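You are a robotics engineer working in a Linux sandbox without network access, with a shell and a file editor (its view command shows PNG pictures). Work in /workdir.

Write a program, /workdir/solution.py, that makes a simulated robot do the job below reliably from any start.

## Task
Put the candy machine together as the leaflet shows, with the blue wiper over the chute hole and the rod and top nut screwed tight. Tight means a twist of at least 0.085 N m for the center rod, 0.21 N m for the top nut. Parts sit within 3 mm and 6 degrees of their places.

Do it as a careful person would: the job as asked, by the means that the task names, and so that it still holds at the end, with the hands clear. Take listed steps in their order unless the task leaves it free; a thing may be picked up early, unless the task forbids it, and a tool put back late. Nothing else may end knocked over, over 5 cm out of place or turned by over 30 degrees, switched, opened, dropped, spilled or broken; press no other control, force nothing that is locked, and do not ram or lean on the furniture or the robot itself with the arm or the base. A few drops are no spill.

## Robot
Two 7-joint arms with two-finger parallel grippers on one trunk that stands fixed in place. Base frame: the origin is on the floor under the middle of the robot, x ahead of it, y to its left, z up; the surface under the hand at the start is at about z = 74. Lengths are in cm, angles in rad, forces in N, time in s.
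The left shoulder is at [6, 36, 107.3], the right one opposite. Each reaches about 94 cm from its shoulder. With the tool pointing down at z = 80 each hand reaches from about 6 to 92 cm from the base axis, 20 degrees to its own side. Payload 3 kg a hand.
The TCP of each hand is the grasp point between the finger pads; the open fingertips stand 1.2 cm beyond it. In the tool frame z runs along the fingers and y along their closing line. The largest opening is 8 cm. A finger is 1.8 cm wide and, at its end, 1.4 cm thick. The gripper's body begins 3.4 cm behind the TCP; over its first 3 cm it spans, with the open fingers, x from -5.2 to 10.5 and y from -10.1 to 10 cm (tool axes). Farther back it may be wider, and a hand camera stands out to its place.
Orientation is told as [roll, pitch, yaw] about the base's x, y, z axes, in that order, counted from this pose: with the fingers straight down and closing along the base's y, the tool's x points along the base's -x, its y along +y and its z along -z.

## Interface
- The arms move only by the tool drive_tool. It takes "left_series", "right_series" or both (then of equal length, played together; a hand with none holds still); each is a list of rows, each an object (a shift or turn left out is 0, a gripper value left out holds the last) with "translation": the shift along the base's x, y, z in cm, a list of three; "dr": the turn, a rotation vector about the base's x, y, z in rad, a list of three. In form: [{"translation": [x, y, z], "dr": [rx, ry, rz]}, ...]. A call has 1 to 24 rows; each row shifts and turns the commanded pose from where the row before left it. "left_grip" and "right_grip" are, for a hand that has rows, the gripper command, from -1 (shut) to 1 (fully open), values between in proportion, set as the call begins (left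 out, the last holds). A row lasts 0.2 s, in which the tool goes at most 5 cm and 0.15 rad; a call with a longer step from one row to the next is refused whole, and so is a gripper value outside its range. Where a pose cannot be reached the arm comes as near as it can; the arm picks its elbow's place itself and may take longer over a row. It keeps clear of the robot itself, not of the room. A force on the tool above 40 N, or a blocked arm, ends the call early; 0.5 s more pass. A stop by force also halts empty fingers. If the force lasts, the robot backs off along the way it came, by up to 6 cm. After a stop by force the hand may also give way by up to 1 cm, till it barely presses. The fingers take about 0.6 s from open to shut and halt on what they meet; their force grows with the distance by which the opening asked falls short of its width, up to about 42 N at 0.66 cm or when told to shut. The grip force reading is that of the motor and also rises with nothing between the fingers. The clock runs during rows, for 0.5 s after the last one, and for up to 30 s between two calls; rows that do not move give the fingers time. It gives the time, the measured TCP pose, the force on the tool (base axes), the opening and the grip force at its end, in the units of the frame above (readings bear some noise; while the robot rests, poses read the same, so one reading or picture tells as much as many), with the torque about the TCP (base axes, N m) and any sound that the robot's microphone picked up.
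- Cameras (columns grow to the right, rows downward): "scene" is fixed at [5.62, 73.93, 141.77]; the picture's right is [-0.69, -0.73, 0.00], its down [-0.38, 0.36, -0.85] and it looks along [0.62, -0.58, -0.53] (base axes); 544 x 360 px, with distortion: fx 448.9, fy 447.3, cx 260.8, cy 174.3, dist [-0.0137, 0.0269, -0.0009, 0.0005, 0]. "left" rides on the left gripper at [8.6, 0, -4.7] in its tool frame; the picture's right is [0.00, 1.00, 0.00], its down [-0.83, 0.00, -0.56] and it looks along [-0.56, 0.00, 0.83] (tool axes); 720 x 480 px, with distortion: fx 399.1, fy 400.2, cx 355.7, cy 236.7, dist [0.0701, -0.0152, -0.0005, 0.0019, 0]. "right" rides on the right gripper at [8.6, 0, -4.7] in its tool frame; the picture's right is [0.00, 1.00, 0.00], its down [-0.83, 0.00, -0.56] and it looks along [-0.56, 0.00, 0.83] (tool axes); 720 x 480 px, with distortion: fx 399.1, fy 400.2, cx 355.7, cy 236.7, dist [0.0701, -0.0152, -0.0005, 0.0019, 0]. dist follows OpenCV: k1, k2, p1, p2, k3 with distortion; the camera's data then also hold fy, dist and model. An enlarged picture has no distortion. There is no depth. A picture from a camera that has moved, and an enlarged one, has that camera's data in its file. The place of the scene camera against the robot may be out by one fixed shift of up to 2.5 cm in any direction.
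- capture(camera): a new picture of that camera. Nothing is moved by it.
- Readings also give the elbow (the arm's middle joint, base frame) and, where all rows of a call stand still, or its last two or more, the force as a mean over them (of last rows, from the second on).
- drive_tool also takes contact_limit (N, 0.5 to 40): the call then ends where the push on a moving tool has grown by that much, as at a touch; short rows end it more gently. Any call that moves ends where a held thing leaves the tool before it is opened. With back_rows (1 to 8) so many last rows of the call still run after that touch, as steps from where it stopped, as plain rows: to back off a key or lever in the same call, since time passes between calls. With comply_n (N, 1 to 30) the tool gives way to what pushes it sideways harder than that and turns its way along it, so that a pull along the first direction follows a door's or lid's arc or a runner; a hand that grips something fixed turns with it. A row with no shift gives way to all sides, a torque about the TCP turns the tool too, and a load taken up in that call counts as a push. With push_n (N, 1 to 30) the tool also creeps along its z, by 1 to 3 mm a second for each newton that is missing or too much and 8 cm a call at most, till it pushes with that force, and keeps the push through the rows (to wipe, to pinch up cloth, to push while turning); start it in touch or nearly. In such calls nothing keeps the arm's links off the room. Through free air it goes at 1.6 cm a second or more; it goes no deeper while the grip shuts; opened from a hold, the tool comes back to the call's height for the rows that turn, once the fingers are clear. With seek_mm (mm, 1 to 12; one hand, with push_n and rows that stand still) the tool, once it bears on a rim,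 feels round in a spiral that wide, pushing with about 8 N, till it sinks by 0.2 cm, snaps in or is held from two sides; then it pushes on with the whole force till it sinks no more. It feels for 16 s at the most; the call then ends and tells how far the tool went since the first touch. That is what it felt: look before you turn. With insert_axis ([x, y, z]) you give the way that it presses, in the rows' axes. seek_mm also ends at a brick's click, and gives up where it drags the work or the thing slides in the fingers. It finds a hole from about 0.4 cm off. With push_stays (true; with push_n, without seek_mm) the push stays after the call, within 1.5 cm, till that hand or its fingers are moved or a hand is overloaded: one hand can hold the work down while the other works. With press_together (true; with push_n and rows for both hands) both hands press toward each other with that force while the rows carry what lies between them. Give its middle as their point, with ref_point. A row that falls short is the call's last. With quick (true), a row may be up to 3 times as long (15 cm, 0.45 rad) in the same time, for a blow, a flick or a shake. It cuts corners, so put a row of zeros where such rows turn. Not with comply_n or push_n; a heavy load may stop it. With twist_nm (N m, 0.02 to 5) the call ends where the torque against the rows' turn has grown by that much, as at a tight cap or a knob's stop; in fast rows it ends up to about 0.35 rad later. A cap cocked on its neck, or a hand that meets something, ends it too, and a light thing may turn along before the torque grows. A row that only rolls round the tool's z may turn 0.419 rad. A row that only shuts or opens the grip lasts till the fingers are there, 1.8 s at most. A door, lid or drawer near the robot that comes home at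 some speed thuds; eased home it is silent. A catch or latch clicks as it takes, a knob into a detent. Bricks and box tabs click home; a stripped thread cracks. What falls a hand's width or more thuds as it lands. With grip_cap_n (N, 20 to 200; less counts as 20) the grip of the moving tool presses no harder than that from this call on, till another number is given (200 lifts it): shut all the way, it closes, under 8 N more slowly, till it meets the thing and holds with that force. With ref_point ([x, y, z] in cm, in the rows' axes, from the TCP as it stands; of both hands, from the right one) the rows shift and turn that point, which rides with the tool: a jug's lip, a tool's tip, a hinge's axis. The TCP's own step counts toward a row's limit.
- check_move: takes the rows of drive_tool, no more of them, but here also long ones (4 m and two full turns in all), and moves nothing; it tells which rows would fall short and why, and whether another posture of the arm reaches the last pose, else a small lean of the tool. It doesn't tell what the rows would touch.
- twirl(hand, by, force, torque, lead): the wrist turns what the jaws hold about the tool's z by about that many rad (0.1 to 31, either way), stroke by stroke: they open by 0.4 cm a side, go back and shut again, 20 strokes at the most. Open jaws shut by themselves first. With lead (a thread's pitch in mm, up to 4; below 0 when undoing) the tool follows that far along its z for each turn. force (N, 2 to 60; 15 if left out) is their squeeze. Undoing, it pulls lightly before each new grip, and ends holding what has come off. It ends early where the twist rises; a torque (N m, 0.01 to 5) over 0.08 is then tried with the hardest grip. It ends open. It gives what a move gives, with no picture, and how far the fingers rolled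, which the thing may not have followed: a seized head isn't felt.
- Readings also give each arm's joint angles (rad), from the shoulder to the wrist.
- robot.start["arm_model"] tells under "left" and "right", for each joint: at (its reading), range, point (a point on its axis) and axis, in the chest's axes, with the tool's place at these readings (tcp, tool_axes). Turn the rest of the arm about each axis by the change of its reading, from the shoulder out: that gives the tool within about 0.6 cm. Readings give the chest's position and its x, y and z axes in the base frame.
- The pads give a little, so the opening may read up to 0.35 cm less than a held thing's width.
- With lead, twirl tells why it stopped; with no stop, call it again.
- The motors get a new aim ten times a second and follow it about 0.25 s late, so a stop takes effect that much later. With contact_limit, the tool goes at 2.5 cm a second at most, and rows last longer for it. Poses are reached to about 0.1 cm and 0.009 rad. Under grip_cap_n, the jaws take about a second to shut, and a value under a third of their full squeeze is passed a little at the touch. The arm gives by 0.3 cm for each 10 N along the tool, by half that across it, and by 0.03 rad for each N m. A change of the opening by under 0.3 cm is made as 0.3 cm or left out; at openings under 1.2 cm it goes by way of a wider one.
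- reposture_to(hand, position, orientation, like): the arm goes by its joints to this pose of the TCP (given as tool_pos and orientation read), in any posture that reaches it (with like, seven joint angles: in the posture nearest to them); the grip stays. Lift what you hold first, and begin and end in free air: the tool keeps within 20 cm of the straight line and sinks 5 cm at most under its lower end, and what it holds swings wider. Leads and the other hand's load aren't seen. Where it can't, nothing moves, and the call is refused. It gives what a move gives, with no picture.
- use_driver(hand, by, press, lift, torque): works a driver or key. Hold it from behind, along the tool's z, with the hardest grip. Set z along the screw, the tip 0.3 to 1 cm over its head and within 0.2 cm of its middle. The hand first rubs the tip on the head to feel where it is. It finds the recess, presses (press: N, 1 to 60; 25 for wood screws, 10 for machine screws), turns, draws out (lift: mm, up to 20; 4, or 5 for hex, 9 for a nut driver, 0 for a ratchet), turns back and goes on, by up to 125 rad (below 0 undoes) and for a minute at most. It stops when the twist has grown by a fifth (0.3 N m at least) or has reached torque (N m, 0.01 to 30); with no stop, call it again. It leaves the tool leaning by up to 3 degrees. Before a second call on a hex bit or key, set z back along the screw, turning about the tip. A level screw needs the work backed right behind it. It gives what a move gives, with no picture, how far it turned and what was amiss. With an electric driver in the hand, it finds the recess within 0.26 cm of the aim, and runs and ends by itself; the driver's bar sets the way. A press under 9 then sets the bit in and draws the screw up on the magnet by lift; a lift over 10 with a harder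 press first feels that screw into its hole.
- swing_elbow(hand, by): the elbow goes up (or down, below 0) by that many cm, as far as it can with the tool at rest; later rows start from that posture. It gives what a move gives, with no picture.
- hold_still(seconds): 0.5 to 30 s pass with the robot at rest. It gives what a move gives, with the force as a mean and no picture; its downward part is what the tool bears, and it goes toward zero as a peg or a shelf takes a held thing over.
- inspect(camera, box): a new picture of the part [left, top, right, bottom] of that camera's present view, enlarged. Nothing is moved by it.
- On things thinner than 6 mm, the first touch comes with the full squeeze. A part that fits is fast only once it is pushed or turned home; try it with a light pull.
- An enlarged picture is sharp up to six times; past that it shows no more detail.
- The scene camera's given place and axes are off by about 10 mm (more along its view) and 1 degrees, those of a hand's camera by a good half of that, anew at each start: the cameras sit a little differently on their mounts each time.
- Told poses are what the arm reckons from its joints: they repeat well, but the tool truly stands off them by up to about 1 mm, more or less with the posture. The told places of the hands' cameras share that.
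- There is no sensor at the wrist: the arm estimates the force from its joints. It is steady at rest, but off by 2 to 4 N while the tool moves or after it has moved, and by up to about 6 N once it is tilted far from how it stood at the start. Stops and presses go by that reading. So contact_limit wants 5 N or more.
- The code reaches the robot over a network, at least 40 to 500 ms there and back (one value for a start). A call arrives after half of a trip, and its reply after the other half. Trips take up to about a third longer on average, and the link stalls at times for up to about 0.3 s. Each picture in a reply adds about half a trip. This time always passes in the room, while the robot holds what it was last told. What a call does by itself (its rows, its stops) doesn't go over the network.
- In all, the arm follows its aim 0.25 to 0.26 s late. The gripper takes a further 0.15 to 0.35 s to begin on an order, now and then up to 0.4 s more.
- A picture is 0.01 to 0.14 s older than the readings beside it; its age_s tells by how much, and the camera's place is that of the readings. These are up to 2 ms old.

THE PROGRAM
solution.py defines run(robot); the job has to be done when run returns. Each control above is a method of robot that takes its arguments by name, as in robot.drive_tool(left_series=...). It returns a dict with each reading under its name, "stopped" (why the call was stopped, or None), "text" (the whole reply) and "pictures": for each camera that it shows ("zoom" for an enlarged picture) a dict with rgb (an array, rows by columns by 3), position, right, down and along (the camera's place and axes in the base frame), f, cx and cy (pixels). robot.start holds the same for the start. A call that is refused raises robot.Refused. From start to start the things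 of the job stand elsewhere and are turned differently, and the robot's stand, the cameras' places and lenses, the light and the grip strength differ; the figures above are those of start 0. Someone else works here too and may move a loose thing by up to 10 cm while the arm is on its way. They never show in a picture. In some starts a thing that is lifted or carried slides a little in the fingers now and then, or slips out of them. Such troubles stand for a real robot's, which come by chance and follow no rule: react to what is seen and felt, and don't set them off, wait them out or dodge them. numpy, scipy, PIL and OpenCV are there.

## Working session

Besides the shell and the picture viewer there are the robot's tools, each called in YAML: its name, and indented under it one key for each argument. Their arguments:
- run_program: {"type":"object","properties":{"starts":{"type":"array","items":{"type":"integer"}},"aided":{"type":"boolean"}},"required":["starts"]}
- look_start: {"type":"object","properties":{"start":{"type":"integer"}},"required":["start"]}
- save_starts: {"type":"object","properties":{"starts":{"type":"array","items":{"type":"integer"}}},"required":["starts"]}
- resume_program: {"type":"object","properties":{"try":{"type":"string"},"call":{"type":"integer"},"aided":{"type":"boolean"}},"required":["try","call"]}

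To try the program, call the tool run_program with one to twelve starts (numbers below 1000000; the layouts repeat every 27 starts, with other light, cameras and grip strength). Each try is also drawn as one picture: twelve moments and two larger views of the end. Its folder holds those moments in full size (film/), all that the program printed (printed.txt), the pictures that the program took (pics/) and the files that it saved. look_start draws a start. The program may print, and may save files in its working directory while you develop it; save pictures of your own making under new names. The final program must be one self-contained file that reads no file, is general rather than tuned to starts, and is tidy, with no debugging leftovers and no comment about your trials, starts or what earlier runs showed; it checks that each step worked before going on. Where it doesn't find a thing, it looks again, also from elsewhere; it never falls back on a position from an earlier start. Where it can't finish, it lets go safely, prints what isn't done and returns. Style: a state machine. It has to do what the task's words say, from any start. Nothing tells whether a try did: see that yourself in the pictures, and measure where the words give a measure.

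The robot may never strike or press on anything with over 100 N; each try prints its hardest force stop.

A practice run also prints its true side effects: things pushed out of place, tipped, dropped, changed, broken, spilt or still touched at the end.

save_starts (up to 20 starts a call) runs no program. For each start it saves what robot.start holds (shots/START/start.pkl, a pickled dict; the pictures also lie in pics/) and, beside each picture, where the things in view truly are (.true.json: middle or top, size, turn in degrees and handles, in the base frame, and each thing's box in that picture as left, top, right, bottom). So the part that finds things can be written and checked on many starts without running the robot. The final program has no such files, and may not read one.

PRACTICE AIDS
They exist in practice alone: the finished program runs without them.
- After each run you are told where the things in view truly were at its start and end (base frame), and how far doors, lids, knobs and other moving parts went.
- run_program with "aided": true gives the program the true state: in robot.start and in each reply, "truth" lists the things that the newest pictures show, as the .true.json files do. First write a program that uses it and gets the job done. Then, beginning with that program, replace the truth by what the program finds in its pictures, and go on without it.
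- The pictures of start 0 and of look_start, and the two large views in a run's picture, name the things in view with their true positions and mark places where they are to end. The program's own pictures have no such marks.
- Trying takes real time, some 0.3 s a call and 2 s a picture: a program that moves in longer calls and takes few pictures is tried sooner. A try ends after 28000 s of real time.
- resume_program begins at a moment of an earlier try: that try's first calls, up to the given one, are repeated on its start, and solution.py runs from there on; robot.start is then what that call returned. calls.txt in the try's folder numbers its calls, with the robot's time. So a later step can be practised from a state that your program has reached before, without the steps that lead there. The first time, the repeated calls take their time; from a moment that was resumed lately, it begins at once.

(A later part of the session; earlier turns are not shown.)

```bash
cd /workdir; cat src/a_geometry.py src/b_models.py src/c_vision.py
```

```text
"""Assembles the candy machine of the leaflet with a two-armed robot.

Every part is found by fitting a model of its edges to hand camera pictures. The
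same fit tells how a part sits in the fingers and whether it ended in its place.
Lengths are in cm and angles in rad; a pose is a 4 x 4 matrix.
"""
import copy
import itertools
from collections import Counter, namedtuple
from dataclasses import dataclass, replace
from enum import Enum, auto
from functools import cached_property

import cv2
import numpy as np
from scipy.spatial.transform import Rotation

UP = np.array([0.0, 0.0, 1.0])
rad = np.radians
norm = np.linalg.norm
inverse = np.linalg.inv


# ---------------------------------------------------------------- geometry

def unit(v):
    return v / np.maximum(norm(v, axis=-1, keepdims=True), 1e-9)


def dot(a, b):
    return (a * b).sum(-1)


def turn(vector):
    return Rotation.from_rotvec(vector).as_matrix()


def turn_of(matrix):
    return Rotation.from_matrix(matrix[..., :3, :3]).as_rotvec()


def turn_onto(a, b):
    """The shortest rotation that takes direction a to direction b."""
    axis = np.cross(a, b)
    return turn(unit(axis) * np.arctan2(norm(axis), np.dot(a, b)))


def pose(position=(0, 0, 0), rotation=np.eye(3)):
    T = np.eye(4)
    T[:3, :3], T[:3, 3] = rotation, position
    return T


def spin(angle):
    return pose(rotation=turn(UP * angle))


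def lift(height):
    return pose(UP * height)


def apply(T, points):
    return np.asarray(points, float) @ T[:3, :3].T + T[:3, 3]


def shifted(poses, by):
    poses = np.array(poses)
    poses[..., :3, 3] += by
    return poses


def heading(angle):
    return np.array([np.cos(angle), np.sin(angle), 0.0])


def bearing(v):
    return np.arctan2(v[1], v[0])


def wrap(angle, period=2 * np.pi):
    return (angle + period / 2) % period - period / 2


def angle_between(a, b):
    return np.arctan2(norm(np.cross(a, b)), np.dot(a, b))


def lean_of(T):
    """The angle of a pose's z axis from straight up."""
    return angle_between(T[:3, 2], UP)


def levelled(T, height=0.0):
    """The pose set upright about the point at a height on its axis."""
    return pose(apply(T, height * UP) - height * UP) @ spin(bearing(T[:3, 0]))


def polygon(radius, corners, phase=0.0, centre=(0, 0)):
    a = phase + np.arange(corners) * 2 * np.pi / corners
    return np.c_[np.cos(a), np.sin(a)] * radius + centre


def box(x0, x1, y0, y1):
    return np.array([[x0, y0], [x1, y0], [x1, y1], [x0, y1]], float)


# ---------------------------------------------------------------- shapes

class Region:
    """A filled polygon that answers quickly whether points lie in it."""
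    CELL = 0.02

    def __init__(self, outline):
        outline = np.asarray(outline, float)
        self.corner = outline.min(0) - 3 * self.CELL
        cells = (outline - self.corner) / self.CELL
        self.grid = np.zeros(cells.max(0).astype(int)[::-1] + 4, np.uint8)
        cv2.fillPoly(self.grid, [np.round(cells).astype(np.int32)], 1)

    def holds(self, a, b):
        rows, columns = self.grid.shape
        i = np.clip((b - self.corner[1]) / self.CELL + 0.5, 0, rows - 1).astype(int)
        j = np.clip((a - self.corner[0]) / self.CELL + 0.5, 0, columns - 1).astype(int)
        return self.grid[i, j] > 0


class Shape:
    """A solid round its z axis, with prisms added or cut, and the edges that it shows."""

    def __init__(self, radius, height, profile=None, spacing=0.2, keyed=False):
        self.radius, self.height, self.spacing, self.keyed = radius, height, spacing, keyed
        self.middle = UP * height / 2
        self.clarity = 1.0
        self.lathe = None if profile is None else Region(profile)
        self.prisms, self.blocks = [], []
        self.points, self.tangents = np.zeros((0, 3)), np.zeros((0, 3))
        self.flanks = np.zeros((0, 4))
        self.bulges = []

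    def prism(self, outline, z0, z1, solid=True):
        self.prisms.append((Region(outline), z0, z1, solid))
        self.blocks.append([(x, y, z) for x, y in outline for z in (z0, z1)])

    def _edge(self, points, tangents):
        self.points = np.r_[self.points, points]
        self.tangents = np.r_[self.tangents, tangents]

    def _steps(self, length):
        count = max(1, int(round(length / self.spacing)))
        return (np.arange(count)[:, None] + 0.5) / count

    def line(self, a, b):
        a, b = np.array(a, float), np.array(b, float)
        points = a + self._steps(norm(b - a)) * (b - a)
        self._edge(points, np.tile(unit(b - a), (len(points), 1)))

    def outline(self, corners, z):
        for a, b in zip(corners, np.roll(corners, -1, 0)):
            self.line([*a, z], [*b, z])

    def uprights(self, corners, z0, z1):
        for a in corners:
            self.line([*a, z0], [*a, z1])

    def rim(self, r, z, centre=(0, 0), span=(-np.pi, np.pi)):
        a = span[0] + self._steps(r * (span[1] - span[0]))[:, 0] * (span[1] - span[0])
        c, s = np.cos(a), np.sin(a)
        self._edge(np.c_[centre[0] + r * c, centre[1] + r * s, z + 0 * a], np.c_[-s, c, 0 * a])

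    def flank(self, *profile):
        """A round wall, whose outline in a picture depends on the viewpoint."""
        for a, b in itertools.pairwise(np.array(profile, float)):
            points = a + self._steps(norm(b - a)) * (b - a)
            self.flanks = np.r_[self.flanks, np.c_[points, np.tile(unit(b - a), (len(points), 1))]]

    def bulge(self, radius, half_height, centre, z0, z1):
        """An ellipsoid's wall between the heights z0 and z1."""
        self.bulges.append((np.array([radius, radius, half_height]), UP * centre, z0, z1))

    def edges(self, eye):
        """Points and directions of all edges and outlines as seen from eye."""
        r, z, dr, dz = self.flanks.T
        cosine = (dz * r - dr * (z - eye[2])) / (dz * np.hypot(*eye[:2]) + 1e-9)
        points, tangents = [self.points], [self.tangents]
        seen = abs(cosine) < 0.98
        for side in (1, -1):
            a = bearing(eye) + side * np.arccos(cosine[seen])
            c, s = np.cos(a), np.sin(a)
            points.append(np.c_[r[seen] * c, r[seen] * s, z[seen]])
            tangents.append(np.c_[dr[seen] * c, dr[seen] * s, dz[seen]])
        for axes, centre, z0, z1 in self.bulges:
            to_eye = (eye - centre) / axes
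            share = 1 / max(to_eye @ to_eye, 1.01)
            a = 2 * np.pi * self._steps(2 * np.pi * axes[0])
            u, v = turn_onto(UP, unit(to_eye)).T[:2]
            ring = centre + axes * (share * to_eye + np.sqrt(1 - share) * (np.cos(a) * u + np.sin(a) * v))
            kept = (ring[:, 2] > z0) & (ring[:, 2] < z1)
            points.append(ring[kept])
            tangents.append(unit(axes * (np.cos(a) * v - np.sin(a) * u))[kept])
        points, tangents = np.concatenate(points), np.concatenate(tangents)
        return points, tangents, np.arange(len(points)) >= len(self.points)

    def holds(self, points):
        x, y, z = np.moveaxis(points, -1, 0)
        inside = self.lathe.holds(np.hypot(x, y), z) if self.lathe else np.zeros(z.shape, bool)
        for region, z0, z1, solid in self.prisms:
            inside[(z > z0) & (z < z1) & region.holds(x, y)] = solid
        return inside

    def hides(self, points, eye, start=0.0):
        """Whether the solid lies between the points and the eye (all in its own frame)."""
        rays = unit(eye - points)
        bound = np.hypot(self.radius, self.height / 2)
        closest = ((self.middle - points) * rays).sum(1)
        near = np.maximum(closest - bound, start)
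        far = np.maximum(np.minimum(closest + bound, norm(eye - points, axis=1)), near)
        depth = near[:, None] + (far - near)[:, None] * np.linspace(0, 1, 90)
        return self.holds(points[:, None] + depth[..., None] * rays[:, None]).any(1)


# ---------------------------------------------------------------- models of the things

def turned(profile, rims, flanks, spacing, keyed=False):
    """A shape from its profile, with the indices of its sharp rims and its round walls."""
    profile = np.array(profile, float)
    shape = Shape(*profile.max(0), profile, spacing, keyed)
    for i in rims:
        shape.rim(*profile[i])
    for i in flanks:
        shape.flank(profile[i], profile[i + 1])
    return shape


def hexagon(across_flats):
    return polygon(across_flats / np.sqrt(3), 6)


def square(side):
    return polygon(side / np.sqrt(2), 4, np.pi / 4)


def gear_shape():
    shape = Shape(2.45, 2.8, [(0, 0), (2.2, 0), (2.2, 0.78), (0, 0.78)], 0.12, keyed=True)
    hub = hexagon(2.2)
    shape.prism(hub, 0.7, 2.78)
    shape.prism(polygon(0.55, 24), -1, 4, solid=False)
    shape.uprights(hub, 0.78, 2.78)
    for z in (0.78, 2.78):
        shape.outline(hub, z)
    for z in (0, 2.78):
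        shape.rim(0.547, z)
    for a in np.arange(24) * np.pi / 12:
        tooth = box(2.2, 2.44, -0.117, 0.117) @ turn(UP * a)[:2, :2].T
        shape.prism(tooth, 0, 0.78)
        shape.line([*tooth[1], 0], [*tooth[1], 0.78])
        for z in (0, 0.78):
            shape.rim(2.2, z, span=(a + 0.06, a + 0.2))
            for start, end in itertools.pairwise(tooth):
                shape.line([*start, z], [*end, z])
    return shape


def wheel_shape():
    shape = turned([(0, 0), (4.4, 0), (4.4, 1.1), (1.853, 1.1), (1.853, 2.395), (0, 2.395)],
                   [1, 2, 3, 4], [1, 3], 0.2, keyed=True)
    for centre in polygon(3.095, 6):
        shape.prism(polygon(0.98, 24, 0, centre), -1, 3, solid=False)
        shape.rim(0.977, 0, centre)
        shape.rim(0.977, 1.1, centre)
    shape.spacing = 0.1
    hole = hexagon(2.307)
    shape.prism(hole, -1, 3, solid=False)
    shape.outline(hole, 0)
    shape.outline(hole, 2.395)
    shape.uprights(hole, 0, 2.395)
    return shape


def wiper_shape():
    """The hub stands on the z axis and the fan points along x."""
    shape = turned([(0, 0), (1.3, 0), (1.3, 1.7), (0, 1.7)], [2], [1], 0.1, keyed=True)
    shape.radius = 4.4
    half = 1.043
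    shape.prism([(0, 0)] + [4.39 * heading(a)[:2] for a in np.linspace(-half, half, 20)], 0, 0.24)
    shape.prism(square(0.77), -1, 3, solid=False)
    shape.outline(square(0.77), 0)
    shape.outline(square(0.77), 1.7)
    shape.rim(1.3, 0, span=(1.1, 2 * np.pi - 1.1))
    shape.rim(1.3, 0.24, span=(-1, 1))
    shape.spacing = 0.15
    for z in (0, 0.24):
        shape.rim(4.39, z, span=(-half, half))
        for a in (-half, half):
            shape.line(1.3 * heading(a) + UP * z, 4.39 * heading(a) + UP * z)
    return shape


def rod_shape(foot=0.0):
    profile = [(0, 0), (0.697, 0), (0.697, 1.58), (0.697, 8.58), (0.28, 8.58), (0.28, 10.7), (0.2, 10.9), (0, 10.9)]
    shape = turned(np.add(profile, (0, foot)), [], [1, 2, 4], 0.16)
    shape.spacing = 0.07
    for r, z in ((0.697, 0), (0.697, 1.58), (0.697, 8.58), (0.24, 10.85)):
        shape.rim(r, foot + z)
    return shape


def globe_shape():
    """Clear, so it hides nothing and its edges are faint."""
    shape = Shape(6.6, 11.15, None, 0.25)
    shape.clarity = 0.75
    shape.bulge(6.53, 5.72, 4.41, 1.0, 9.5)
    shape.bulge(6.24, 5.45, 4.41, 1.2, 9.3)
    shape.rim(5.18, 0)
    shape.spacing = 0.14
    for r in (2.39, 2.7):
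        shape.rim(r, 11.15)
        shape.flank((r, 9.9), (r, 11.15))
    return shape


def lid_shape():
    shape = turned([(0.357, 0), (2.17, 0), (2.17, 0.59), (2.895, 0.59), (2.895, 1.39), (0.357, 1.595)],
                   [1, 3, 4], [1, 3], 0.14)
    shape.spacing = 0.07
    shape.rim(0.357, 1.595)
    return shape


def nut_shape():
    return turned([(0.3, 0), (0.79, 0), (0.79, 0.63), (1.4, 0.63), (1.4, 1.53), (1.2, 1.99), (0, 2.25), (0, 1.4),
                   (0.3, 1.4)], [0, 1, 3, 4, 5], [1, 3, 4], 0.08)


def dish_shape():
    return turned([(0, 0), (2.097, 0), (2.097, 0.73), (2.7, 2.0), (2.537, 2.0), (1.89, 0.3), (0, 0.3)],
                  [1, 3, 4, 5], [1, 2], 0.14)


SEAT_X, FLOOR_Z, LEDGE_Z, RIM_Z, SQUARE_Z, POST_Z = 9.41, 6.98, 9.56, 10.1, 11.9, 13.1


def machine_shape():
    """The base stands on the table with its post on the z axis and its chute along x."""
    shape = turned([(0, 0), (6.2, 0), (6.2, 0.95), (5.9, 0.95), (5.4, 7.5), (5.7, LEDGE_Z), (5.7, RIM_Z),
                    (5.284, RIM_Z), (5.284, LEDGE_Z), (4.583, LEDGE_Z), (4.583, FLOOR_Z), (0.5, FLOOR_Z),
                    (0.5, 10.07), (0.3, 10.07), (0.3, POST_Z), (0, POST_Z)], [5, 6, 7, 9], [], 0.25, keyed=True)
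    shape.radius = 7.0
    shape.spacing = 0.12
    shape.rim(1.04, FLOOR_Z, (3.1, 0))
    shape.rim(0.506, 10.07)
    shape.flank((0.31, 12.0), (0.31, 12.9))
    shape.prism(square(0.685), 10, SQUARE_Z)
    shape.outline(square(0.685), SQUARE_Z)
    shape.uprights(square(0.685), 10.07, SQUARE_Z)
    shape.prism(box(5, 6.39, -1.6, 1.6), 3.45, 5.49)
    for side in (-1.608, 1.608):
        shape.line([6.39, side, 3.45], [6.39, side, 5.49])
    for z in (3.45, 5.49):
        shape.line([6.39, -1.608, z], [6.39, 1.608, z])
    shape.spacing = 0.2
    for r in (2.237, 2.597):
        shape.rim(r, 1.306, (SEAT_X, 0))
    shape.rim(3.36, 0.32, (SEAT_X, 0), (-1.2, 1.2))
    return shape


LEAFLET_LEAN, LEAFLET_HALF = rad(30), 21.0


def leaflet_shape():
    """Its foot lies along y, and it faces x."""
    shape = Shape(LEAFLET_HALF, 1.0, None, 0.6, keyed=True)
    top = 29.7 * np.array([-np.sin(LEAFLET_LEAN), 0, np.cos(LEAFLET_LEAN)])
    left, right = np.array([[0, -LEAFLET_HALF, 0.3], [0, LEAFLET_HALF, 0.3]])
    for a, b in itertools.pairwise([left + top, left, right, right + top]):
        shape.line(a, b)
    return shape


def pads_shape(width):
    """The edges of the two dark finger pads in the tool frame, at an opening."""
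    shape = Shape(6.0, 0.6, None, 0.05, keyed=True)
    for side in (-1, 1):
        for a, b in (((0.862, 0.949, -0.45), (0.862, 0.949, 0.85)), ((0.89, 0.1, -0.55), (0.89, 0.8, -0.55)),
                     ((-0.89, 0.1, -0.54), (-0.89, 0.72, -0.54)), ((0.72, 0.1, 1.097), (0.72, 0.8, 1.097)),
                     ((0.7, 0.804, -0.583), (-0.7, 0.804, -0.583)), ((-0.35, 0, -0.53), (-0.78, 0, -0.53))):
            shape.line(*((np.array(p) + [0, width / 2, 0]) * [1, side, 1] for p in (a, b)))
    return shape


def fingers_shape(width):
    """The room that the fingers take up in the tool frame, for what they hide."""
    shape = Shape(width / 2 + 3.5, 1.4)
    shape.middle = np.zeros(3)
    for side in (-1, 1):
        for z0, z1, half, inner, outer in ((-0.65, 1.28, 0.95, -0.04, 1.55), (-1.6, -0.6, 1.05, 0.6, 2.1),
                                           (-3.5, -1.6, 1.15, 0.6, 2.9)):
            shape.prism(box(-half, half, side * (width / 2 + inner), side * (width / 2 + outer)), z0, z1)
    return shape


MACHINE = machine_shape()
FITTED_ROD = rod_shape(SQUARE_Z)


# ---------------------------------------------------------------- fitting shapes to pictures

Fit = namedtuple('Fit', 'pose support')
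Sight = namedtuple('Sight', 'points tangents')


class View:
    """A picture without distortion, its camera's pose, and what may stand in the way."""
    DIRECTIONS = 8

    def __init__(self, picture, camera, screens=()):
        rgb = picture['rgb']
        self.filled = np.ones(rgb.shape[:2], np.float32)
        self.f, self.centre = picture['f'], np.array([picture['cx'], picture['cy']])
        if 'dist' in picture:
            lens = np.array([[self.f, 0, picture['cx']], [0, picture['fy'], picture['cy']], [0, 0, 1]])
            ideal = lens.copy()
            ideal[1, 1] = self.f
            rgb, self.filled = (cv2.undistort(layer, lens, np.array(picture['dist']), None, ideal)
                                for layer in (rgb, self.filled))
        self.rgb = rgb
        self.size = np.array(rgb.shape[1::-1])
        self.camera, self.eye = camera, camera[:3, 3]
        self.screens = list(screens)
        self._blurred, self._fields = {}, {}

    def project(self, points):
        local = (points - self.eye) @ self.camera[:3, :3]
        return self.f * local[..., :2] / np.maximum(local[..., 2:], 0.5) + self.centre

    def rays(self, pixels):
        xy = (np.asarray(pixels, float) - self.centre) / self.f
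        return unit(np.concatenate([xy, np.ones_like(xy[..., :1])], -1) @ self.camera[:3, :3].T)

    def at_height(self, pixels, z):
        rays = self.rays(pixels)
        return self.eye + rays * (z - self.eye[2]) / np.minimum(rays[..., 2:], -1e-3)

    def scale(self, point):
        """Pixels per cm at a point."""
        return self.f / max((point - self.eye) @ self.camera[:3, 2], 2.0)

    def contains(self, pixels, margin=4):
        return ((pixels > margin) & (pixels < self.size - 1 - margin)).all(-1)

    def free(self, hulls=()):
        """1 where the picture shows the room; 0 on the fingers, on the hulls and beyond its border."""
        free = (self.filled > 0.99).astype(np.float32)
        fingers = [apply(place, corners) for shape, place in self.screens[:1] for corners in shape.blocks]
        for corners in [*fingers, *hulls]:
            cv2.fillConvexPoly(free, cv2.convexHull(self.project(corners).astype(np.int32)), 0)
        return cv2.erode(free, np.ones((7, 7), np.uint8), borderValue=0)

    @cached_property
    def tones(self):
        """Redness, blueness and brightness as logarithms, against those of the wood in the picture."""
        red, green, blue = np.moveaxis(np.log(cv2.GaussianBlur(self.rgb.astype(np.float32), (0, 0), 0.8) + 4), -1, 0)
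        tones = np.stack([red - green, blue - green, green], -1)
        sample = tones[::6, ::6][self.free()[::6, ::6] > 0]
        yellowness = sample[:, 0].clip(max=0.3) - sample[:, 1]
        return tones - np.median(sample[yellowness > np.percentile(yellowness, 80) - 0.2], 0)

    def blurred(self, sigma):
        """The picture on a tone scale that favours dark areas, and its gradient noise."""
        step = max(0, round(2 * np.log2(sigma / 0.8)))
        if step not in self._blurred:
            tones = np.log(self.rgb.astype(np.float32) + 24)
            tones = cv2.GaussianBlur(tones, (0, 0), 0.8 * 2 ** (step / 2))
            noise = np.median(norm(tones[1::3, ::3][:100] - tones[::3, ::3][:100], axis=-1))
            self._blurred[step] = tones, noise + 2e-4
        return self._blurred[step]

    def edge_field(self, slack):
        """For each direction and place, how clear an edge lies within slack pixels."""
        step = max(0, round(np.log2(slack / 1.5)))
        if step not in self._fields:
            shrink = 2 ** max(0, step - 1)
            tones, noise = self.blurred(max(1.1, 0.5 * shrink))
            gx, gy = (cv2.Sobel(tones, cv2.CV_32F, *d) / 8 for d in ((1, 0), (0, 1)))
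            xx, yy, xy = (gx * gx).sum(-1), (gy * gy).sum(-1), (gx * gy).sum(-1)
            layers = []
            for a in np.arange(self.DIRECTIONS) * np.pi / self.DIRECTIONS:
                c, s = np.cos(a), np.sin(a)
                across = np.sqrt(abs(s * s * xx + c * c * yy - 2 * c * s * xy))
                along = np.sqrt(abs(c * c * xx + s * s * yy + 2 * c * s * xy))
                edge = np.maximum(across - 1.2 * along - noise, 0).astype(np.float32)
                edge = cv2.dilate(edge / (edge + 5 * noise), np.ones((shrink + 1,) * 2, np.uint8))
                edge = cv2.GaussianBlur(edge[::shrink, ::shrink], (0, 0), 1.2 if step else 0.7)
                layers.append(edge - 0.5 * cv2.blur(edge, (15, 15)))
            self._fields[step] = np.stack(layers), shrink
        return self._fields[step]

    def sight(self, shape, T):
        """The edge points of a shape at pose T that this view should show."""
        eye = apply(inverse(T), self.eye)
        points, tangents, smooth = shape.edges(eye)
        world = apply(T, points)
        seen = self.contains(self.project(world))
        seen &= norm(np.cross(unit(points - eye), tangents), axis=1) > 0.25
        outward = unit(points * [1, 1, 0]) * np.where(smooth, 0.06, 0.0)[:, None]
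        seen[seen] = ~shape.hides((points + outward)[seen], eye, 0.12)
        for other, place in self.screens:
            into = inverse(place)
            seen[seen] = ~other.hides(apply(into, world[seen]), apply(into, self.eye), 0.05)
        return Sight(points[seen], tangents[seen])

    def edges_near(self, pixels, normals, reach):
        """Offsets and strengths of the three best edges across each point."""
        step = max(0.5, reach / 9)
        tones, noise = self.blurred(max(0.8, 0.9 * step))
        offsets = np.arange(-11, 12) * step
        tangents = normals[:, ::-1] * [1, -1]
        lines = []
        for side in (-1.5, 0, 1.5):
            at = pixels[:, None] + offsets[:, None] * normals[:, None] + side * max(step, 1) * tangents[:, None]
            lines.append(cv2.remap(tones, at.astype(np.float32), None, cv2.INTER_CUBIC, None, cv2.BORDER_REPLICATE))
        mean = sum(lines) / 3
        slope = norm(mean[:, 2:] - mean[:, :-2], axis=-1) / (2 * step)
        sideways = norm(lines[2] - lines[0], axis=-1)[:, 2:-2] / (3 * max(step, 1))
        before, here, after = slope[:, :-2], slope[:, 1:-1], slope[:, 2:]
        peak = (here > before) & (here >= after) & (here > 1.8 * noise) & (sideways < 0.6 * here)
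        place = offsets[2:-2] + step * 0.5 * (before - after) / np.minimum(before - 2 * here + after, -1e-9)
        strength = np.where(peak, here / (here + 8 * noise), 0)
        best = np.argsort(-strength, 1)[:, :3]
        return np.take_along_axis(place, best, 1), np.take_along_axis(strength, best, 1)


def picture_normals(view, points, tangents):
    pixels = view.project(points)
    return pixels, unit(view.project(points + 0.01 * tangents) - pixels)[:, ::-1] * [1, -1]


def nudged(T, steps, pivot):
    """Poses moved by steps (shift, then rotation vector) about a point of their own."""
    T = np.broadcast_to(T, steps.shape[:-1] + (4, 4))
    moved = T.copy()
    moved[..., :3, :3] = turn(steps[..., 3:]) @ T[..., :3, :3]
    moved[..., :3, 3] += steps[..., :3] + (T[..., :3, :3] - moved[..., :3, :3]) @ pivot
    return moved


def paired(shapes, views):
    """Each view with its shape; shapes is one for all views, or a list."""
    return list(zip(shapes if isinstance(shapes, list) else itertools.repeat(shapes), views))


def support(shapes, T, views, tolerance=0.04):
    """The share of the edges that should show at this pose and do."""
    found = []
    for shape, view in paired(shapes, views):
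        sight = view.sight(shape, T)
        if len(sight.points):
            pixels, normals = picture_normals(view, apply(T, sight.points), sight.tangents @ T[:3, :3].T)
            limit = max(1.0, tolerance * view.scale(apply(T, shape.middle)))
            offsets, strengths = view.edges_near(pixels, normals, 3 * limit)
            found.append((np.minimum(2.5 * strengths, 1) * np.exp(-0.5 * (offsets / limit) ** 2)).max(1))
    return float(np.concatenate(found).sum() / (sum(map(len, found)) + 8)) / shape.clarity if found else 0.0


def refine(shapes, T, views, reaches=(0.3, 0.15, 0.08), spread=(2, 2, 2, 1, 1, 1), axes=np.eye(3), anchor=None):
    """Moves a pose till its edges lie on those in the views.

    spread tells how far the shifts along the axes and the turns about them may
    plausibly stray from the anchor pose.
    """
    anchor = T if anchor is None else anchor
    stiffness = np.kron(np.eye(2), axes.T) / np.maximum(spread, 1e-4)[:, None]
    for reach in reaches:
        matches = []
        for shape, view in paired(shapes, views):
            sight = view.sight(shape, T)
            if len(sight.points):
                pixels, normals = picture_normals(view, apply(T, sight.points), sight.tangents @ T[:3, :3].T)
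                span = max(3.0, reach * view.scale(apply(T, shape.middle)))
                matches.append((view, sight.points, pixels, normals, span, *view.edges_near(pixels, normals, span)))
        for width in (0.7, 0.5, 0.35, 0.25, 0.18):
            pivot = apply(T, shape.middle)
            rows = [stiffness]
            errors = [stiffness @ np.r_[apply(anchor, shape.middle) - pivot, turn_of(anchor @ inverse(T))]]
            for view, points, pixels, normals, span, offsets, strengths in matches:
                world = apply(T, points)
                now = view.project(world)
                gaps = offsets - ((now - pixels) * normals).sum(1, keepdims=True)
                weights = strengths / (1 + (gaps / (width * span)) ** 2) ** 2
                pick = np.arange(len(gaps)), weights.argmax(1)
                weight = np.sqrt(weights[pick]) / (width * span)
                slope = np.stack([((view.project(world + 1e-3 * d) - now) * normals).sum(1) for d in np.eye(3)], 1) / 1e-3
                rows.append(np.c_[slope, np.cross(world - pivot, slope)] * weight[:, None])
                errors.append(gaps[pick] * weight)
            step = np.linalg.lstsq(np.concatenate(rows), np.concatenate(errors), rcond=None)[0]
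            T = nudged(T, step, shape.middle)
    return Fit(T, support(shapes, T, views))


def likeness(shape, poses, sights, slack):
    """A quick, blurred measure of edge support for many poses at once."""
    total, count = np.zeros(len(poses)), 8
    for view, sight in sights:
        field, shrink = view.edge_field(slack * view.scale(apply(poses[0], shape.middle)))
        keep = np.linspace(0, len(sight.points) - 1, min(len(sight.points), 130)).astype(int)
        rotations = poses[:, :3, :3].transpose(0, 2, 1)
        world = sight.points[keep] @ rotations + poses[:, None, :3, 3]
        pixels = view.project(world)
        ahead = view.project(world + 0.02 * sight.tangents[keep] @ rotations) - pixels
        layer = np.round(np.arctan2(ahead[..., 1], ahead[..., 0]) * len(field) / np.pi).astype(int) % len(field)
        u, v = np.moveaxis(np.clip(np.round(pixels / shrink), 0, np.array(field.shape[:0:-1]) - 1).astype(int), -1, 0)
        total += (field[layer, v, u] * view.contains(pixels)).sum(1)
        count += len(keep)
    return total / count


def scatter(shape, guess, spread, samples, axes):
    """Poses within a spread of shifts and turns; the last turn is about the shape's own axis."""
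    steps = np.random.default_rng(0).uniform(-1, 1, (samples, 6)) * spread
    steps[0] = 0
    poses = nudged(guess, steps * [1, 1, 1, 1, 1, 0] @ np.kron(np.eye(2), axes.T), shape.middle)
    poses[:, :3, :3] = poses[:, :3, :3] @ turn(steps[:, 5:] * UP)
    return poses


def search(shape, guess, views, spread, samples=2500, keep=3, grain=1.0, axes=np.eye(3)):
    """The best fit within about the given spread of a guessed pose."""
    chance = np.random.default_rng(0)
    spread = np.array(spread, float)
    poses = scatter(shape, guess, spread, samples, axes)
    sights = [(view, view.sight(shape, guess)) for view in views]
    lever = np.array([1, 1, 1] + [1 / shape.radius] * 3)
    for slack in grain * np.array([0.35, 0.2, 0.1]):
        leaders = distinct(shape, poses, likeness(shape, poses, sights, slack), 12, 1.5 * slack)
        steps = chance.normal(size=(len(leaders), 90, 6)) * np.minimum(0.6 * slack * lever, spread / 2)
        steps[:, 0] = 0
        poses = nudged(np.repeat(leaders, 90, 0), steps.reshape(-1, 6) @ np.kron(np.eye(2), axes.T), shape.middle)
    leaders = distinct(shape, poses, likeness(shape, poses, sights, 0.08 * grain), keep, 0.25 * grain)
    reaches = grain * np.array([0.3, 0.15, 0.08])
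    return best_fit(refine(shape, T, views, reaches, spread, axes) for T in leaders)


def search_among(shape, guesses, views, spread, samples=2500):
    """The best fit round the likeliest of several guesses."""
    def promise(guess):
        sights = [(view, view.sight(shape, guess)) for view in views]
        return likeness(shape, scatter(shape, guess, np.array(spread), 700, np.eye(3)), sights, 0.35).max()

    likeliest = sorted(guesses, key=promise)[-3:] if len(guesses) > 3 else guesses
    return best_fit(search(shape, guess, views, spread, samples, 2) for guess in likeliest)


def best_fit(fits):
    return max(fits, key=lambda fit: fit.support)


def distinct(shape, poses, scores, count, apart):
    """The best poses that differ from one another by more than apart (cm, at the rim)."""
    marks = (poses[:, :3] @ np.array([[0, 0, shape.radius], [0, 0, 0], [0, shape.height, 0], [1, 1, 1]]))
    marks[:, :, 2] *= shape.keyed
    chosen, scores = [], scores.copy()
    while len(chosen) < count and np.isfinite(scores.max()):
        chosen.append(scores.argmax())
        scores[norm(marks - marks[chosen[-1]], axis=1).max(1) < apart] = -np.inf
    return poses[chosen]
```

```bash
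cd /workdir; cat src/d_hand.py src/e_room.py
```

```text
# ---------------------------------------------------------------- the hands

DOWN = np.diag([-1.0, 1.0, -1.0])
CAMERA_SLANT = rad(34.25)
NOMINAL_MOUNT = pose([8.56, 0, -4.69], turn([0, -CAMERA_SLANT, 0]) @ turn(UP * np.pi / 2))
PICTURE = np.array([720, 480])
WIDEST = 8.0
UPPER_ARM, FOREARM, FOREARM_KINK = 32.65, 39.27, rad(12.1)
WRIST_BACK, WRIST_ASIDE, WRIST_RANGE = 20.7, 8.8, rad(162)


def tool_pose(position, yaw=0.0, pitch=0.0):
    """The fingers point down; pitch leans the wrist away from the camera's side."""
    return pose(position, turn(UP * yaw) @ turn([0, pitch, 0]) @ DOWN)


def lean_and_yaw(T):
    """A tool's orientation as a turn about the upright, then a lean about a level axis."""
    lean = turn_onto(-UP, T[:3, 2])
    return turn_of(lean), bearing(-(lean.T @ T[:3, 0]))


class Trouble(Exception):
    """A step did not work out."""


class Hand:
    """One arm with its gripper and its camera. load is the part it holds, at pose hold in the tool frame."""

    def __init__(self, robot, side):
        self.robot, self.side = robot, side
        start = robot.start
        self.shoulder = np.add(start['chest position'], start['arm_model'][side]['point'][0])
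        self.middle_yaw = rad(-45 if side == 'left' else 45)
        self.mount = NOMINAL_MOUNT
        self.load = self.hold = self.clasped = None
        self.lens = {key: start['pictures'][side][key] for key in ('f', 'cx', 'cy')}
        self.note(start)
        self.pose = self.measured

    def note(self, reply):
        side = self.side
        rotation = Rotation.from_euler('xyz', reply[side + '_orientation']).as_matrix()
        self.measured = pose(reply[side + '_tool_pos'], rotation @ DOWN)
        self.width = reply[side + '_width']
        self.force = np.array(reply[side + '_force'])
        self.torque = np.array(reply[side + '_wrist_torque'])
        self.joints = np.array(reply[side + '_joint angles'])
        self.elbow = np.array(reply[side + '_elbow'])
        self.reply = reply
        return reply

    def take(self, part, place):
        self.load, self.hold, self.clasped = part, inverse(self.measured) @ place, self.width
        part.pose, part.placed = None, False

    def release(self):
        part, self.load = self.load, None
        part.pose = self.held_pose()
        return part

    def held_pose(self):
        return self.measured @ self.hold

    def tool_for(self, place):
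        return place @ inverse(self.hold)

    def points(self):
        """Points of the hand and its load in the tool frame."""
        return np.concatenate([HAND_BODY, finger_points(self.width)] + ([apply(self.hold, self.load.points())] if self.load else []))

    def own_move(self, control, **options):
        """Runs a control that chooses the tool's way by itself."""
        reply = self.note(getattr(self.robot, control)(hand=self.side, **options))
        self.pose = self.measured
        return reply

    def rows(self, path):
        """The rows for a path, in the steps that the robot resolves, and the pose at which they end."""
        rows, at = [], self.pose
        for T in path:
            shift, vector = np.round((T - at)[:3, 3], 2), np.round(turn_of(T @ inverse(at)), 4)
            rows.append({'translation': shift.tolist(), 'dr': vector.tolist()})
            at = pose(at[:3, 3] + shift, turn(vector) @ at[:3, :3])
        return rows, at

    def drive(self, path, **options):
        """Goes through the poses, a row each. Tells why it was stopped, if it was."""
        for first in range(0, len(path), 24):
            rows, end = self.rows(path[first:first + 24])
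            reply = self.note(self.robot.drive_tool(**{self.side + '_series': rows}, **options))
            short = norm((self.measured - end)[:3, 3]) > 0.7 or norm(turn_of(self.measured @ inverse(end))) > 0.05
            stopped = reply['stopped'] or short and 'it fell short'
            self.pose = self.measured if stopped else end
            if self.load and self.width < self.clasped - 0.5:
                raise Trouble(f'the {self.release().name} slipped out of the fingers')
            if stopped:
                return stopped
        return None

    def posture(self, poses):
        """With the elbow up: reach to spare, the wrist's bend, and its turn from the middle of its range."""
        z = poses[..., :3, 2]
        flange = poses[..., :3, 3] - WRIST_BACK * z - self.shoulder
        forearm = unit(flange)
        for _ in range(3):
            ahead = forearm + 0.35 * unit(flange)
            outward = unit(ahead - dot(ahead, z)[..., None] * z)
            wrist = flange - WRIST_ASIDE * outward
            reach = norm(wrist, axis=-1)
            cosine = (FOREARM ** 2 + reach ** 2 - UPPER_ARM ** 2) / (2 * FOREARM * reach)
            dip = np.arccos(np.clip(cosine, -1, 1)) - np.arcsin(wrist[..., 2] / reach) + FOREARM_KINK
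            forearm = np.cos(dip)[..., None] * unit(wrist * [1, 1, 0]) - np.sin(dip)[..., None] * UP
        bend = np.arctan2(dot(forearm, outward), dot(forearm, z))
        yaw = np.arctan2(dot(outward, -poses[..., :3, 1]), dot(outward, -poses[..., :3, 0]))
        return UPPER_ARM + FOREARM - reach, bend, wrap(yaw - self.middle_yaw)

    def ease(self, poses):
        """How far inside the arm's limits the poses lie, in about cm."""
        spare, bend, yaw = self.posture(poses)
        return np.min([spare, 1.6 + 4 * bend, 12 * (WRIST_RANGE - abs(yaw))], 0)

    def way(self, start, end, step=4.0, turn_step=0.13):
        """Poses on a straight line, turning the way round that the wrist allows."""
        (lean0, yaw0), (lean1, yaw1) = lean_and_yaw(start), lean_and_yaw(end)
        swing = wrap(bearing(end[:3, 3] - self.shoulder) - bearing(start[:3, 3] - self.shoulder))
        yaw = self.posture(end)[2] - self.posture(start)[2] + swing
        yaw += wrap(yaw1 - yaw0 - yaw)
        shift = end[:3, 3] - start[:3, 3]
        count = int(np.ceil(max(norm(shift) / step, np.hypot(abs(yaw), 1.3 * norm(lean1 - lean0)) / turn_step, 0.5)))
        return [pose(start[:3, 3] + share * shift,
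                     turn(lean0 + share * (lean1 - lean0)) @ turn(UP * (yaw0 + share * yaw)) @ DOWN)
                for share in np.arange(1, count + 1) / count]

    def move(self, target, step=4.0, **options):
        return self.drive(self.way(self.pose, target, step), **options)

    def shift(self, by, step=4.0, **options):
        return self.move(pose(by) @ self.pose, step, **options)

    def glide(self, target, point, **options):
        """Goes to a target in ever shorter legs, making up for how far friction holds a point of the tool aside."""
        approach = unit(target[:3, 3] - self.pose[:3, 3])
        distance = norm(target[:3, 3] - self.pose[:3, 3])
        offset = np.zeros(3)
        for left, step in ((1.5, 0.5), (0.8, 0.25), (0.35, 0.15), (0.0, 0.12)):
            if left < distance:
                aim = shifted(target, -left * approach)
                stopped = self.move(shifted(aim, offset), step, **options)
                if stopped:
                    return stopped
                offset += 0.8 * (apply(aim, point) - apply(self.measured, point)) * [1, 1, 0]
        return None

    def back_off(self, distance, **options):
        return self.move(self.pose @ lift(-distance), 1.0, **options)

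    def feel_in(self):
        """Presses lightly down and feels round for the way in."""
        self.drive([self.pose] * 2, push_n=8, seek_mm=3, insert_axis=[0, 0, -1])
        self.pose = self.measured

    def set_width(self, width, **options):
        command = float(np.clip(2 * width / WIDEST - 1, -1, 1))
        self.drive([self.pose], **{self.side + '_grip': command}, **options)

    def rest(self, seconds=0.5):
        self.note(self.robot.hold_still(seconds=seconds))

    def picture(self, box=None):
        if box is None:
            return self.robot.capture(camera=self.side)['pictures'][self.side]
        return self.robot.inspect(camera=self.side, box=[int(edge) for edge in box])['pictures']['zoom']

    def look(self, point=None, size=None, screens=()):
        """A view of everything, or an enlarged one of about size cm round a point."""
        self.rest()
        box = None
        if point is not None:
            x, y, z = apply(inverse(self.measured @ self.mount), point)
            f = self.lens['f'] / max(z, 1.0)
            half = np.clip(f * size / 2, 40, 240) * PICTURE / PICTURE[1]
            centre = np.clip([self.lens['cx'] + f * x, self.lens['cy'] + f * y], half, PICTURE - half)
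            box = np.r_[centre - half, centre + half]
        return View(self.picture(box), self.measured @ self.mount, [(fingers_shape(self.width), self.measured), *screens])

    def can_follow(self, corners):
        """Asks the robot whether the tool can go through these poses."""
        path = [T for a, b in itertools.pairwise([self.pose, *corners]) for T in self.way(a, b, 20, 0.5)]
        return 'fall short' not in self.robot.check_move(**{self.side + '_series': self.rows(path[:24])[0]})['text']

    def follow(self, corners):
        path = []
        for a, b in itertools.pairwise([self.pose, *corners]):
            if not np.allclose(a, b):
                path += self.way(a, b) + [b]
        return self.drive(path)

    def elbow_swing(self):
        """The angle by which the elbow is off its highest place."""
        axis = unit(apply(self.measured, -WRIST_BACK * UP) - self.shoulder)
        return abs(np.arcsin(unit(np.cross(axis, self.elbow - self.shoulder)) @ UP))

    def calibrate(self):
        """Finds how the camera sits on the hand from the finger pads in its pictures."""
        shapes, views = [], []
        for width, boxes in ((8, [(70, 340, 280, 480), (440, 340, 650, 480)]), (1.2, [(255, 340, 465, 480)]),
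                             (4, [(200, 280, 520, 480)])):
            self.set_width(width)
            self.rest()
            for box in boxes:
                shapes.append(pads_shape(self.width))
                views.append(View(self.picture(box), NOMINAL_MOUNT))
        rough = search(shapes[-1], np.eye(4), views[-1:], [1.6, 1.2, 1.8, 0.005, 0.005, 0.005], 20000, grain=0.5)
        fit = refine(shapes, rough.pose, views, (0.1, 0.06, 0.04, 0.02, 0.02), (2, 2, 2, 0.1, 0.1, 0.1))
        self.mount = inverse(fit.pose) @ NOMINAL_MOUNT
        return fit.support


# ---------------------------------------------------------------- the parts and the room that things take up

class Solid:
    """A box, or with two half sizes a cylinder, that tells how far points are from it."""

    def __init__(self, T, half, corners, rounding=0.0):
        self.into, self.half, self.rounding = inverse(T), np.array(half) - rounding, rounding
        self.corners = apply(T, corners)

    def distance(self, points):
        local = abs(apply(self.into, points))
        if len(self.half) == 2:
            local = np.stack([np.hypot(local[..., 0], local[..., 1]), local[..., 2]], -1)
        beyond = local - self.half
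        return norm(np.maximum(beyond, 0), axis=-1) + np.minimum(beyond.max(-1), 0) - self.rounding


def drum(T, radius, z0, z1, rounding=0.0):
    half = (z1 - z0) / 2
    corners = [hoop(radius - rounding * (1 - np.cos(a)), side * (half - rounding * (1 - np.sin(a))), 0.5)
               for side in (-1, 1) for a in (0, 0.5, 1)]
    return Solid(T @ lift(z0 + half), (radius, half), np.concatenate(corners), rounding)


def block(T, x0, x1, y0, y1, z0, z1):
    low, high = np.array([x0, y0, z0]), np.array([x1, y1, z1])
    half = (high - low) / 2
    return Solid(T @ pose(low + half), half, half * list(itertools.product((-1, 1), repeat=3)))


def grid(x0, x1, y0, y1, z0, z1, spacing=1.4):
    """Points on the faces of a box."""
    axes = [np.linspace(a, b, int(np.ceil(abs(b - a) / spacing)) + 1) for a, b in ((x0, x1), (y0, y1), (z0, z1))]
    points = np.array(list(itertools.product(*axes)))
    return points[(np.isclose(points, [x0, y0, z0]) | np.isclose(points, [x1, y1, z1])).any(1)]


def hoop(radius, z, spacing=1.5):
    corners = polygon(radius, max(6, int(2 * np.pi * radius / spacing)))
    return np.c_[corners, np.full(len(corners), z)]


HAND_BODY = np.concatenate([
    grid(-2, 2, -9.8, 9.8, -3.4, -3.4), grid(-2.7, 2.7, -10.3, 10.3, -6.5, -6.5, 1.8),
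    grid(-3.2, 3.2, -10.3, 10.3, -10.5, -10.5, 3.3), grid(-5.2, -3, -1.7, 1.7, -8, -4.1, 2.0),
    [(x, y, z) for x, z in ((9.6, -4.6), (10.9, -6.4), (8.7, -8), (7.3, -6), (5, -7.5)) for y in (-1.3, 1.3)],
    grid(-3.2, 3.2, -9, -9, -15, -11, 3.3),
    hoop(4.5, -11, 2.5), hoop(4.6, -16, 3), hoop(5.5, -21, 3), hoop(5.5, -27, 3)])


def finger_points(width):
    one = np.concatenate([grid(-0.87, 0.87, 0, 1.4, 1.22, 1.22, 0.9), grid(-1, 1, 1.5, 1.5, -0.5, -0.5),
                          grid(-1.05, 1.05, 2.6, 2.6, -2.4, -2.4)]) + [0, width / 2, 0]
    return np.r_[one, one * [1, -1, 1]]


Patch = namedtuple('Patch', 'colour radius centre')
Grip = namedtuple('Grip', 'width z force')
Thread = namedtuple('Thread', 'length twist')
THREAD_PITCH = 0.1


@dataclass(eq=False)
class Part:
    """What is known of a part beforehand, and where it was last seen.

    patch: the spot of colour that it shows. drums: the room that it takes up.
    seat: its place in the machine's frame. turns: how many like positions it has
    in a full turn, 0 if it is round. stops: the heights at which it is held still
    and looked at on its way down. gate: the height at which its close fit begins.
    thread: how far it is screwed down, and with what twist (N m). under: the grip
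    for when it lies upside down.
    """
    name: str
    shape: Shape
    patch: Patch
    drums: list
    grip: Grip
    seat: np.ndarray
    turns: int
    stops: tuple
    gate: float
    thread: Thread = None
    under: Grip = None
    pose: np.ndarray = None
    placed: bool = False
    tight: bool = False

    def done(self):
        return self.placed and (self.tight or not self.thread)

    def on_post(self):
        return self.seat[0, 3] == 0

    def upside_down(self):
        return lean_of(self.pose) > rad(120)

    def grip_now(self):
        return self.under if self.under and self.upside_down() else self.grip

    def solids(self):
        return [drum(self.pose, *size) for size in self.drums]

    def points(self):
        return np.concatenate([hoop(radius, z) for radius, z0, z1, *_ in self.drums
                               for z in np.linspace(max(z0, 0), z1, int((z1 - z0) / 3) + 2)])

    def middle(self):
        return apply(self.pose, self.shape.middle)

    def size(self):
        return max(2 * self.shape.radius, self.shape.height)


def list_parts():
    """The parts in the leaflet's order."""
    steel = (-0.18, 0.44, -0.05)
    return [
        Part('gear', gear_shape(), Patch((-0.16, 0.44, -1.5), 2.3, (0, 0, 0.9)), [(2.45, 0, 0.8), (1.3, 0, 2.8)],
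             Grip(2.2, 3.1, 40), lift(7.0), 6, (17.0,), SQUARE_Z),
        Part('wheel', wheel_shape(), Patch((-0.18, 0.45, 0.3), 4.3, (0, 0, 1.1)), [(4.4, 0, 1.1), (1.86, 0, 2.4)],
             Grip(3.7, 2.7, 40), lift(7.8), 6, (17.0,), 9.8),
        Part('wiper', wiper_shape(), Patch((-0.82, 0.92, -0.47), 2.6, (2.2, 0, 0.4)), [(4.4, 0, 0.25), (1.3, 0, 1.7)],
             Grip(2.6, 1.9, 40), lift(10.2), 1, (17.0,), SQUARE_Z),
        Part('rod', rod_shape(), Patch(steel, 0.5, (0, 0, 9.3)), [(0.7, 0, 8.6), (0.3, 0, 10.9)],
             Grip(1.4, 7.9, 40), lift(SQUARE_Z), 0, (16.0,), POST_Z, Thread(0.6, 0.15)),
        Part('globe', globe_shape(), Patch((-0.12, 0.23, 0.0), 6.3, (0, 0, 5)), [(6.6, -1.3, 10.1, 5.6), (2.7, 9, 11.15)],
             Grip(5.4, 11.3, 25), lift(LEDGE_Z), 0, (25.5, 12.5), RIM_Z),
        Part('lid', lid_shape(), Patch((0.84, 0.29, -1.0), 2.8, (0, 0, 1.3)), [(2.9, 0, 1.6)],
             Grip(5.8, 1.8, 25), lift(20.1), 0, (26.5,), 22.8),
        Part('nut', nut_shape(), Patch(steel, 1.3, (0, 0, 1.4)), [(1.4, 0, 2.3)],
             Grip(2.8, 1.85, 40), lift(21.7), 0, (25.5,), 22.8, Thread(0.6, 0.3), Grip(2.8, 0.35, 40)),
        Part('dish', dish_shape(), Patch(steel, 2.6, (0, 0, 1.7)), [(2.7, 0, 2.0)],
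             Grip(5.4, 2.3, 20), pose([SEAT_X, 0, 0.95]), 0, (7.5,), 1.3)]


BOARD_Z = 0.9
AMPLE = 3.0


def carried(poses, points):
    return points @ np.swapaxes(poses[..., :3, :3], -1, -2) + poses[..., None, :3, 3]


class Room:
    """Where the machine, the leaflet and the parts are."""

    def __init__(self):
        self.machine = self.frame = None
        self.leaflet = []
        self.parts = list_parts()
        self.extras = []
        self.bounds = (-25.0, 20.0, -56.0, 56.0)

    @property
    def table(self):
        return self.machine[2, 3]

    def part(self, name):
        return next(part for part in self.parts if part.name == name)

    def put_machine(self, T):
        """Notes where the base stands; what sits in it goes along."""
        for part in self.parts:
            if part.placed:
                part.pose = T @ inverse(self.machine) @ part.pose
        self.machine = T

    def before(self, part):
        """The room as it will be when all that comes before a part is in its seat."""
        room = copy.copy(self)
        count = self.parts.index(part)
        room.parts = [replace(other, pose=self.machine @ other.seat) for other in self.parts[:count]] + self.parts[count:]
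        return room

    def put_leaflet(self, T, half_width):
        leaning = T @ pose(rotation=turn([0, -LEAFLET_LEAN, 0]))
        self.leaflet = [block(leaning, -1.5, 0.1, -half_width, half_width, 0, 30.3),
                        block(T, -15.5, -7, -half_width, half_width, 0, 12), block(T, -7, -3, -half_width, half_width, 0, 5)]

    def put_table(self, T):
        """Notes the frame in which the table's bounds are told; till the leaflet is seen, all behind the base counts as it."""
        self.frame = levelled(T)
        self.put_leaflet(self.frame @ pose([-9, 0, 0]), 40)

    def solids(self, without=None):
        T = self.machine
        solids = [drum(T, 6.2, 0, 1.0), drum(T, 5.8, 0, RIM_Z), drum(T, 0.5, 0, POST_Z),
                  block(T, 0, 12.8, -3.4, 3.4, 0, 1.3), block(T, 0, 6.45, -1.7, 1.7, 0, 5.5),
                  block(T, -2.2, 2.2, 0, 7.6, 2.7, 5.4), *self.leaflet, *self.extras]
        for part in self.parts:
            if part is not without and part.pose is not None:
                solids += part.solids()
        return solids

    def walls(self):
        """Whatever lies behind the table and beside it counts as a wall."""
        back, front, left, right = self.bounds
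        return [block(self.frame, *ground, 0, 100) for ground in (
            (back - 40, back, left, right), (back, front, left - 40, left), (back, front, right, right + 40))]

    def clearance(self, poses, points, without=None, floor=BOARD_Z):
        """For each pose, how far the points that ride with it stay from everything."""
        world = carried(poses, points)
        least = np.minimum(world[..., 2].min(-1) - self.table - floor, AMPLE)
        centres, extent = world.mean(-2), norm(points - points.mean(0), axis=1).max()
        for solid in self.solids(without) + self.walls():
            near = solid.distance(centres) < extent + AMPLE
            least[near] = np.minimum(least[near], solid.distance(world[near]).min(-1))
        return least

    def screens(self, without=None):
        """What may hide a thing from a camera."""
        return [(MACHINE, self.machine)] + [(part.shape, part.pose) for part in self.parts
                                            if part is not without and part.pose is not None]
```

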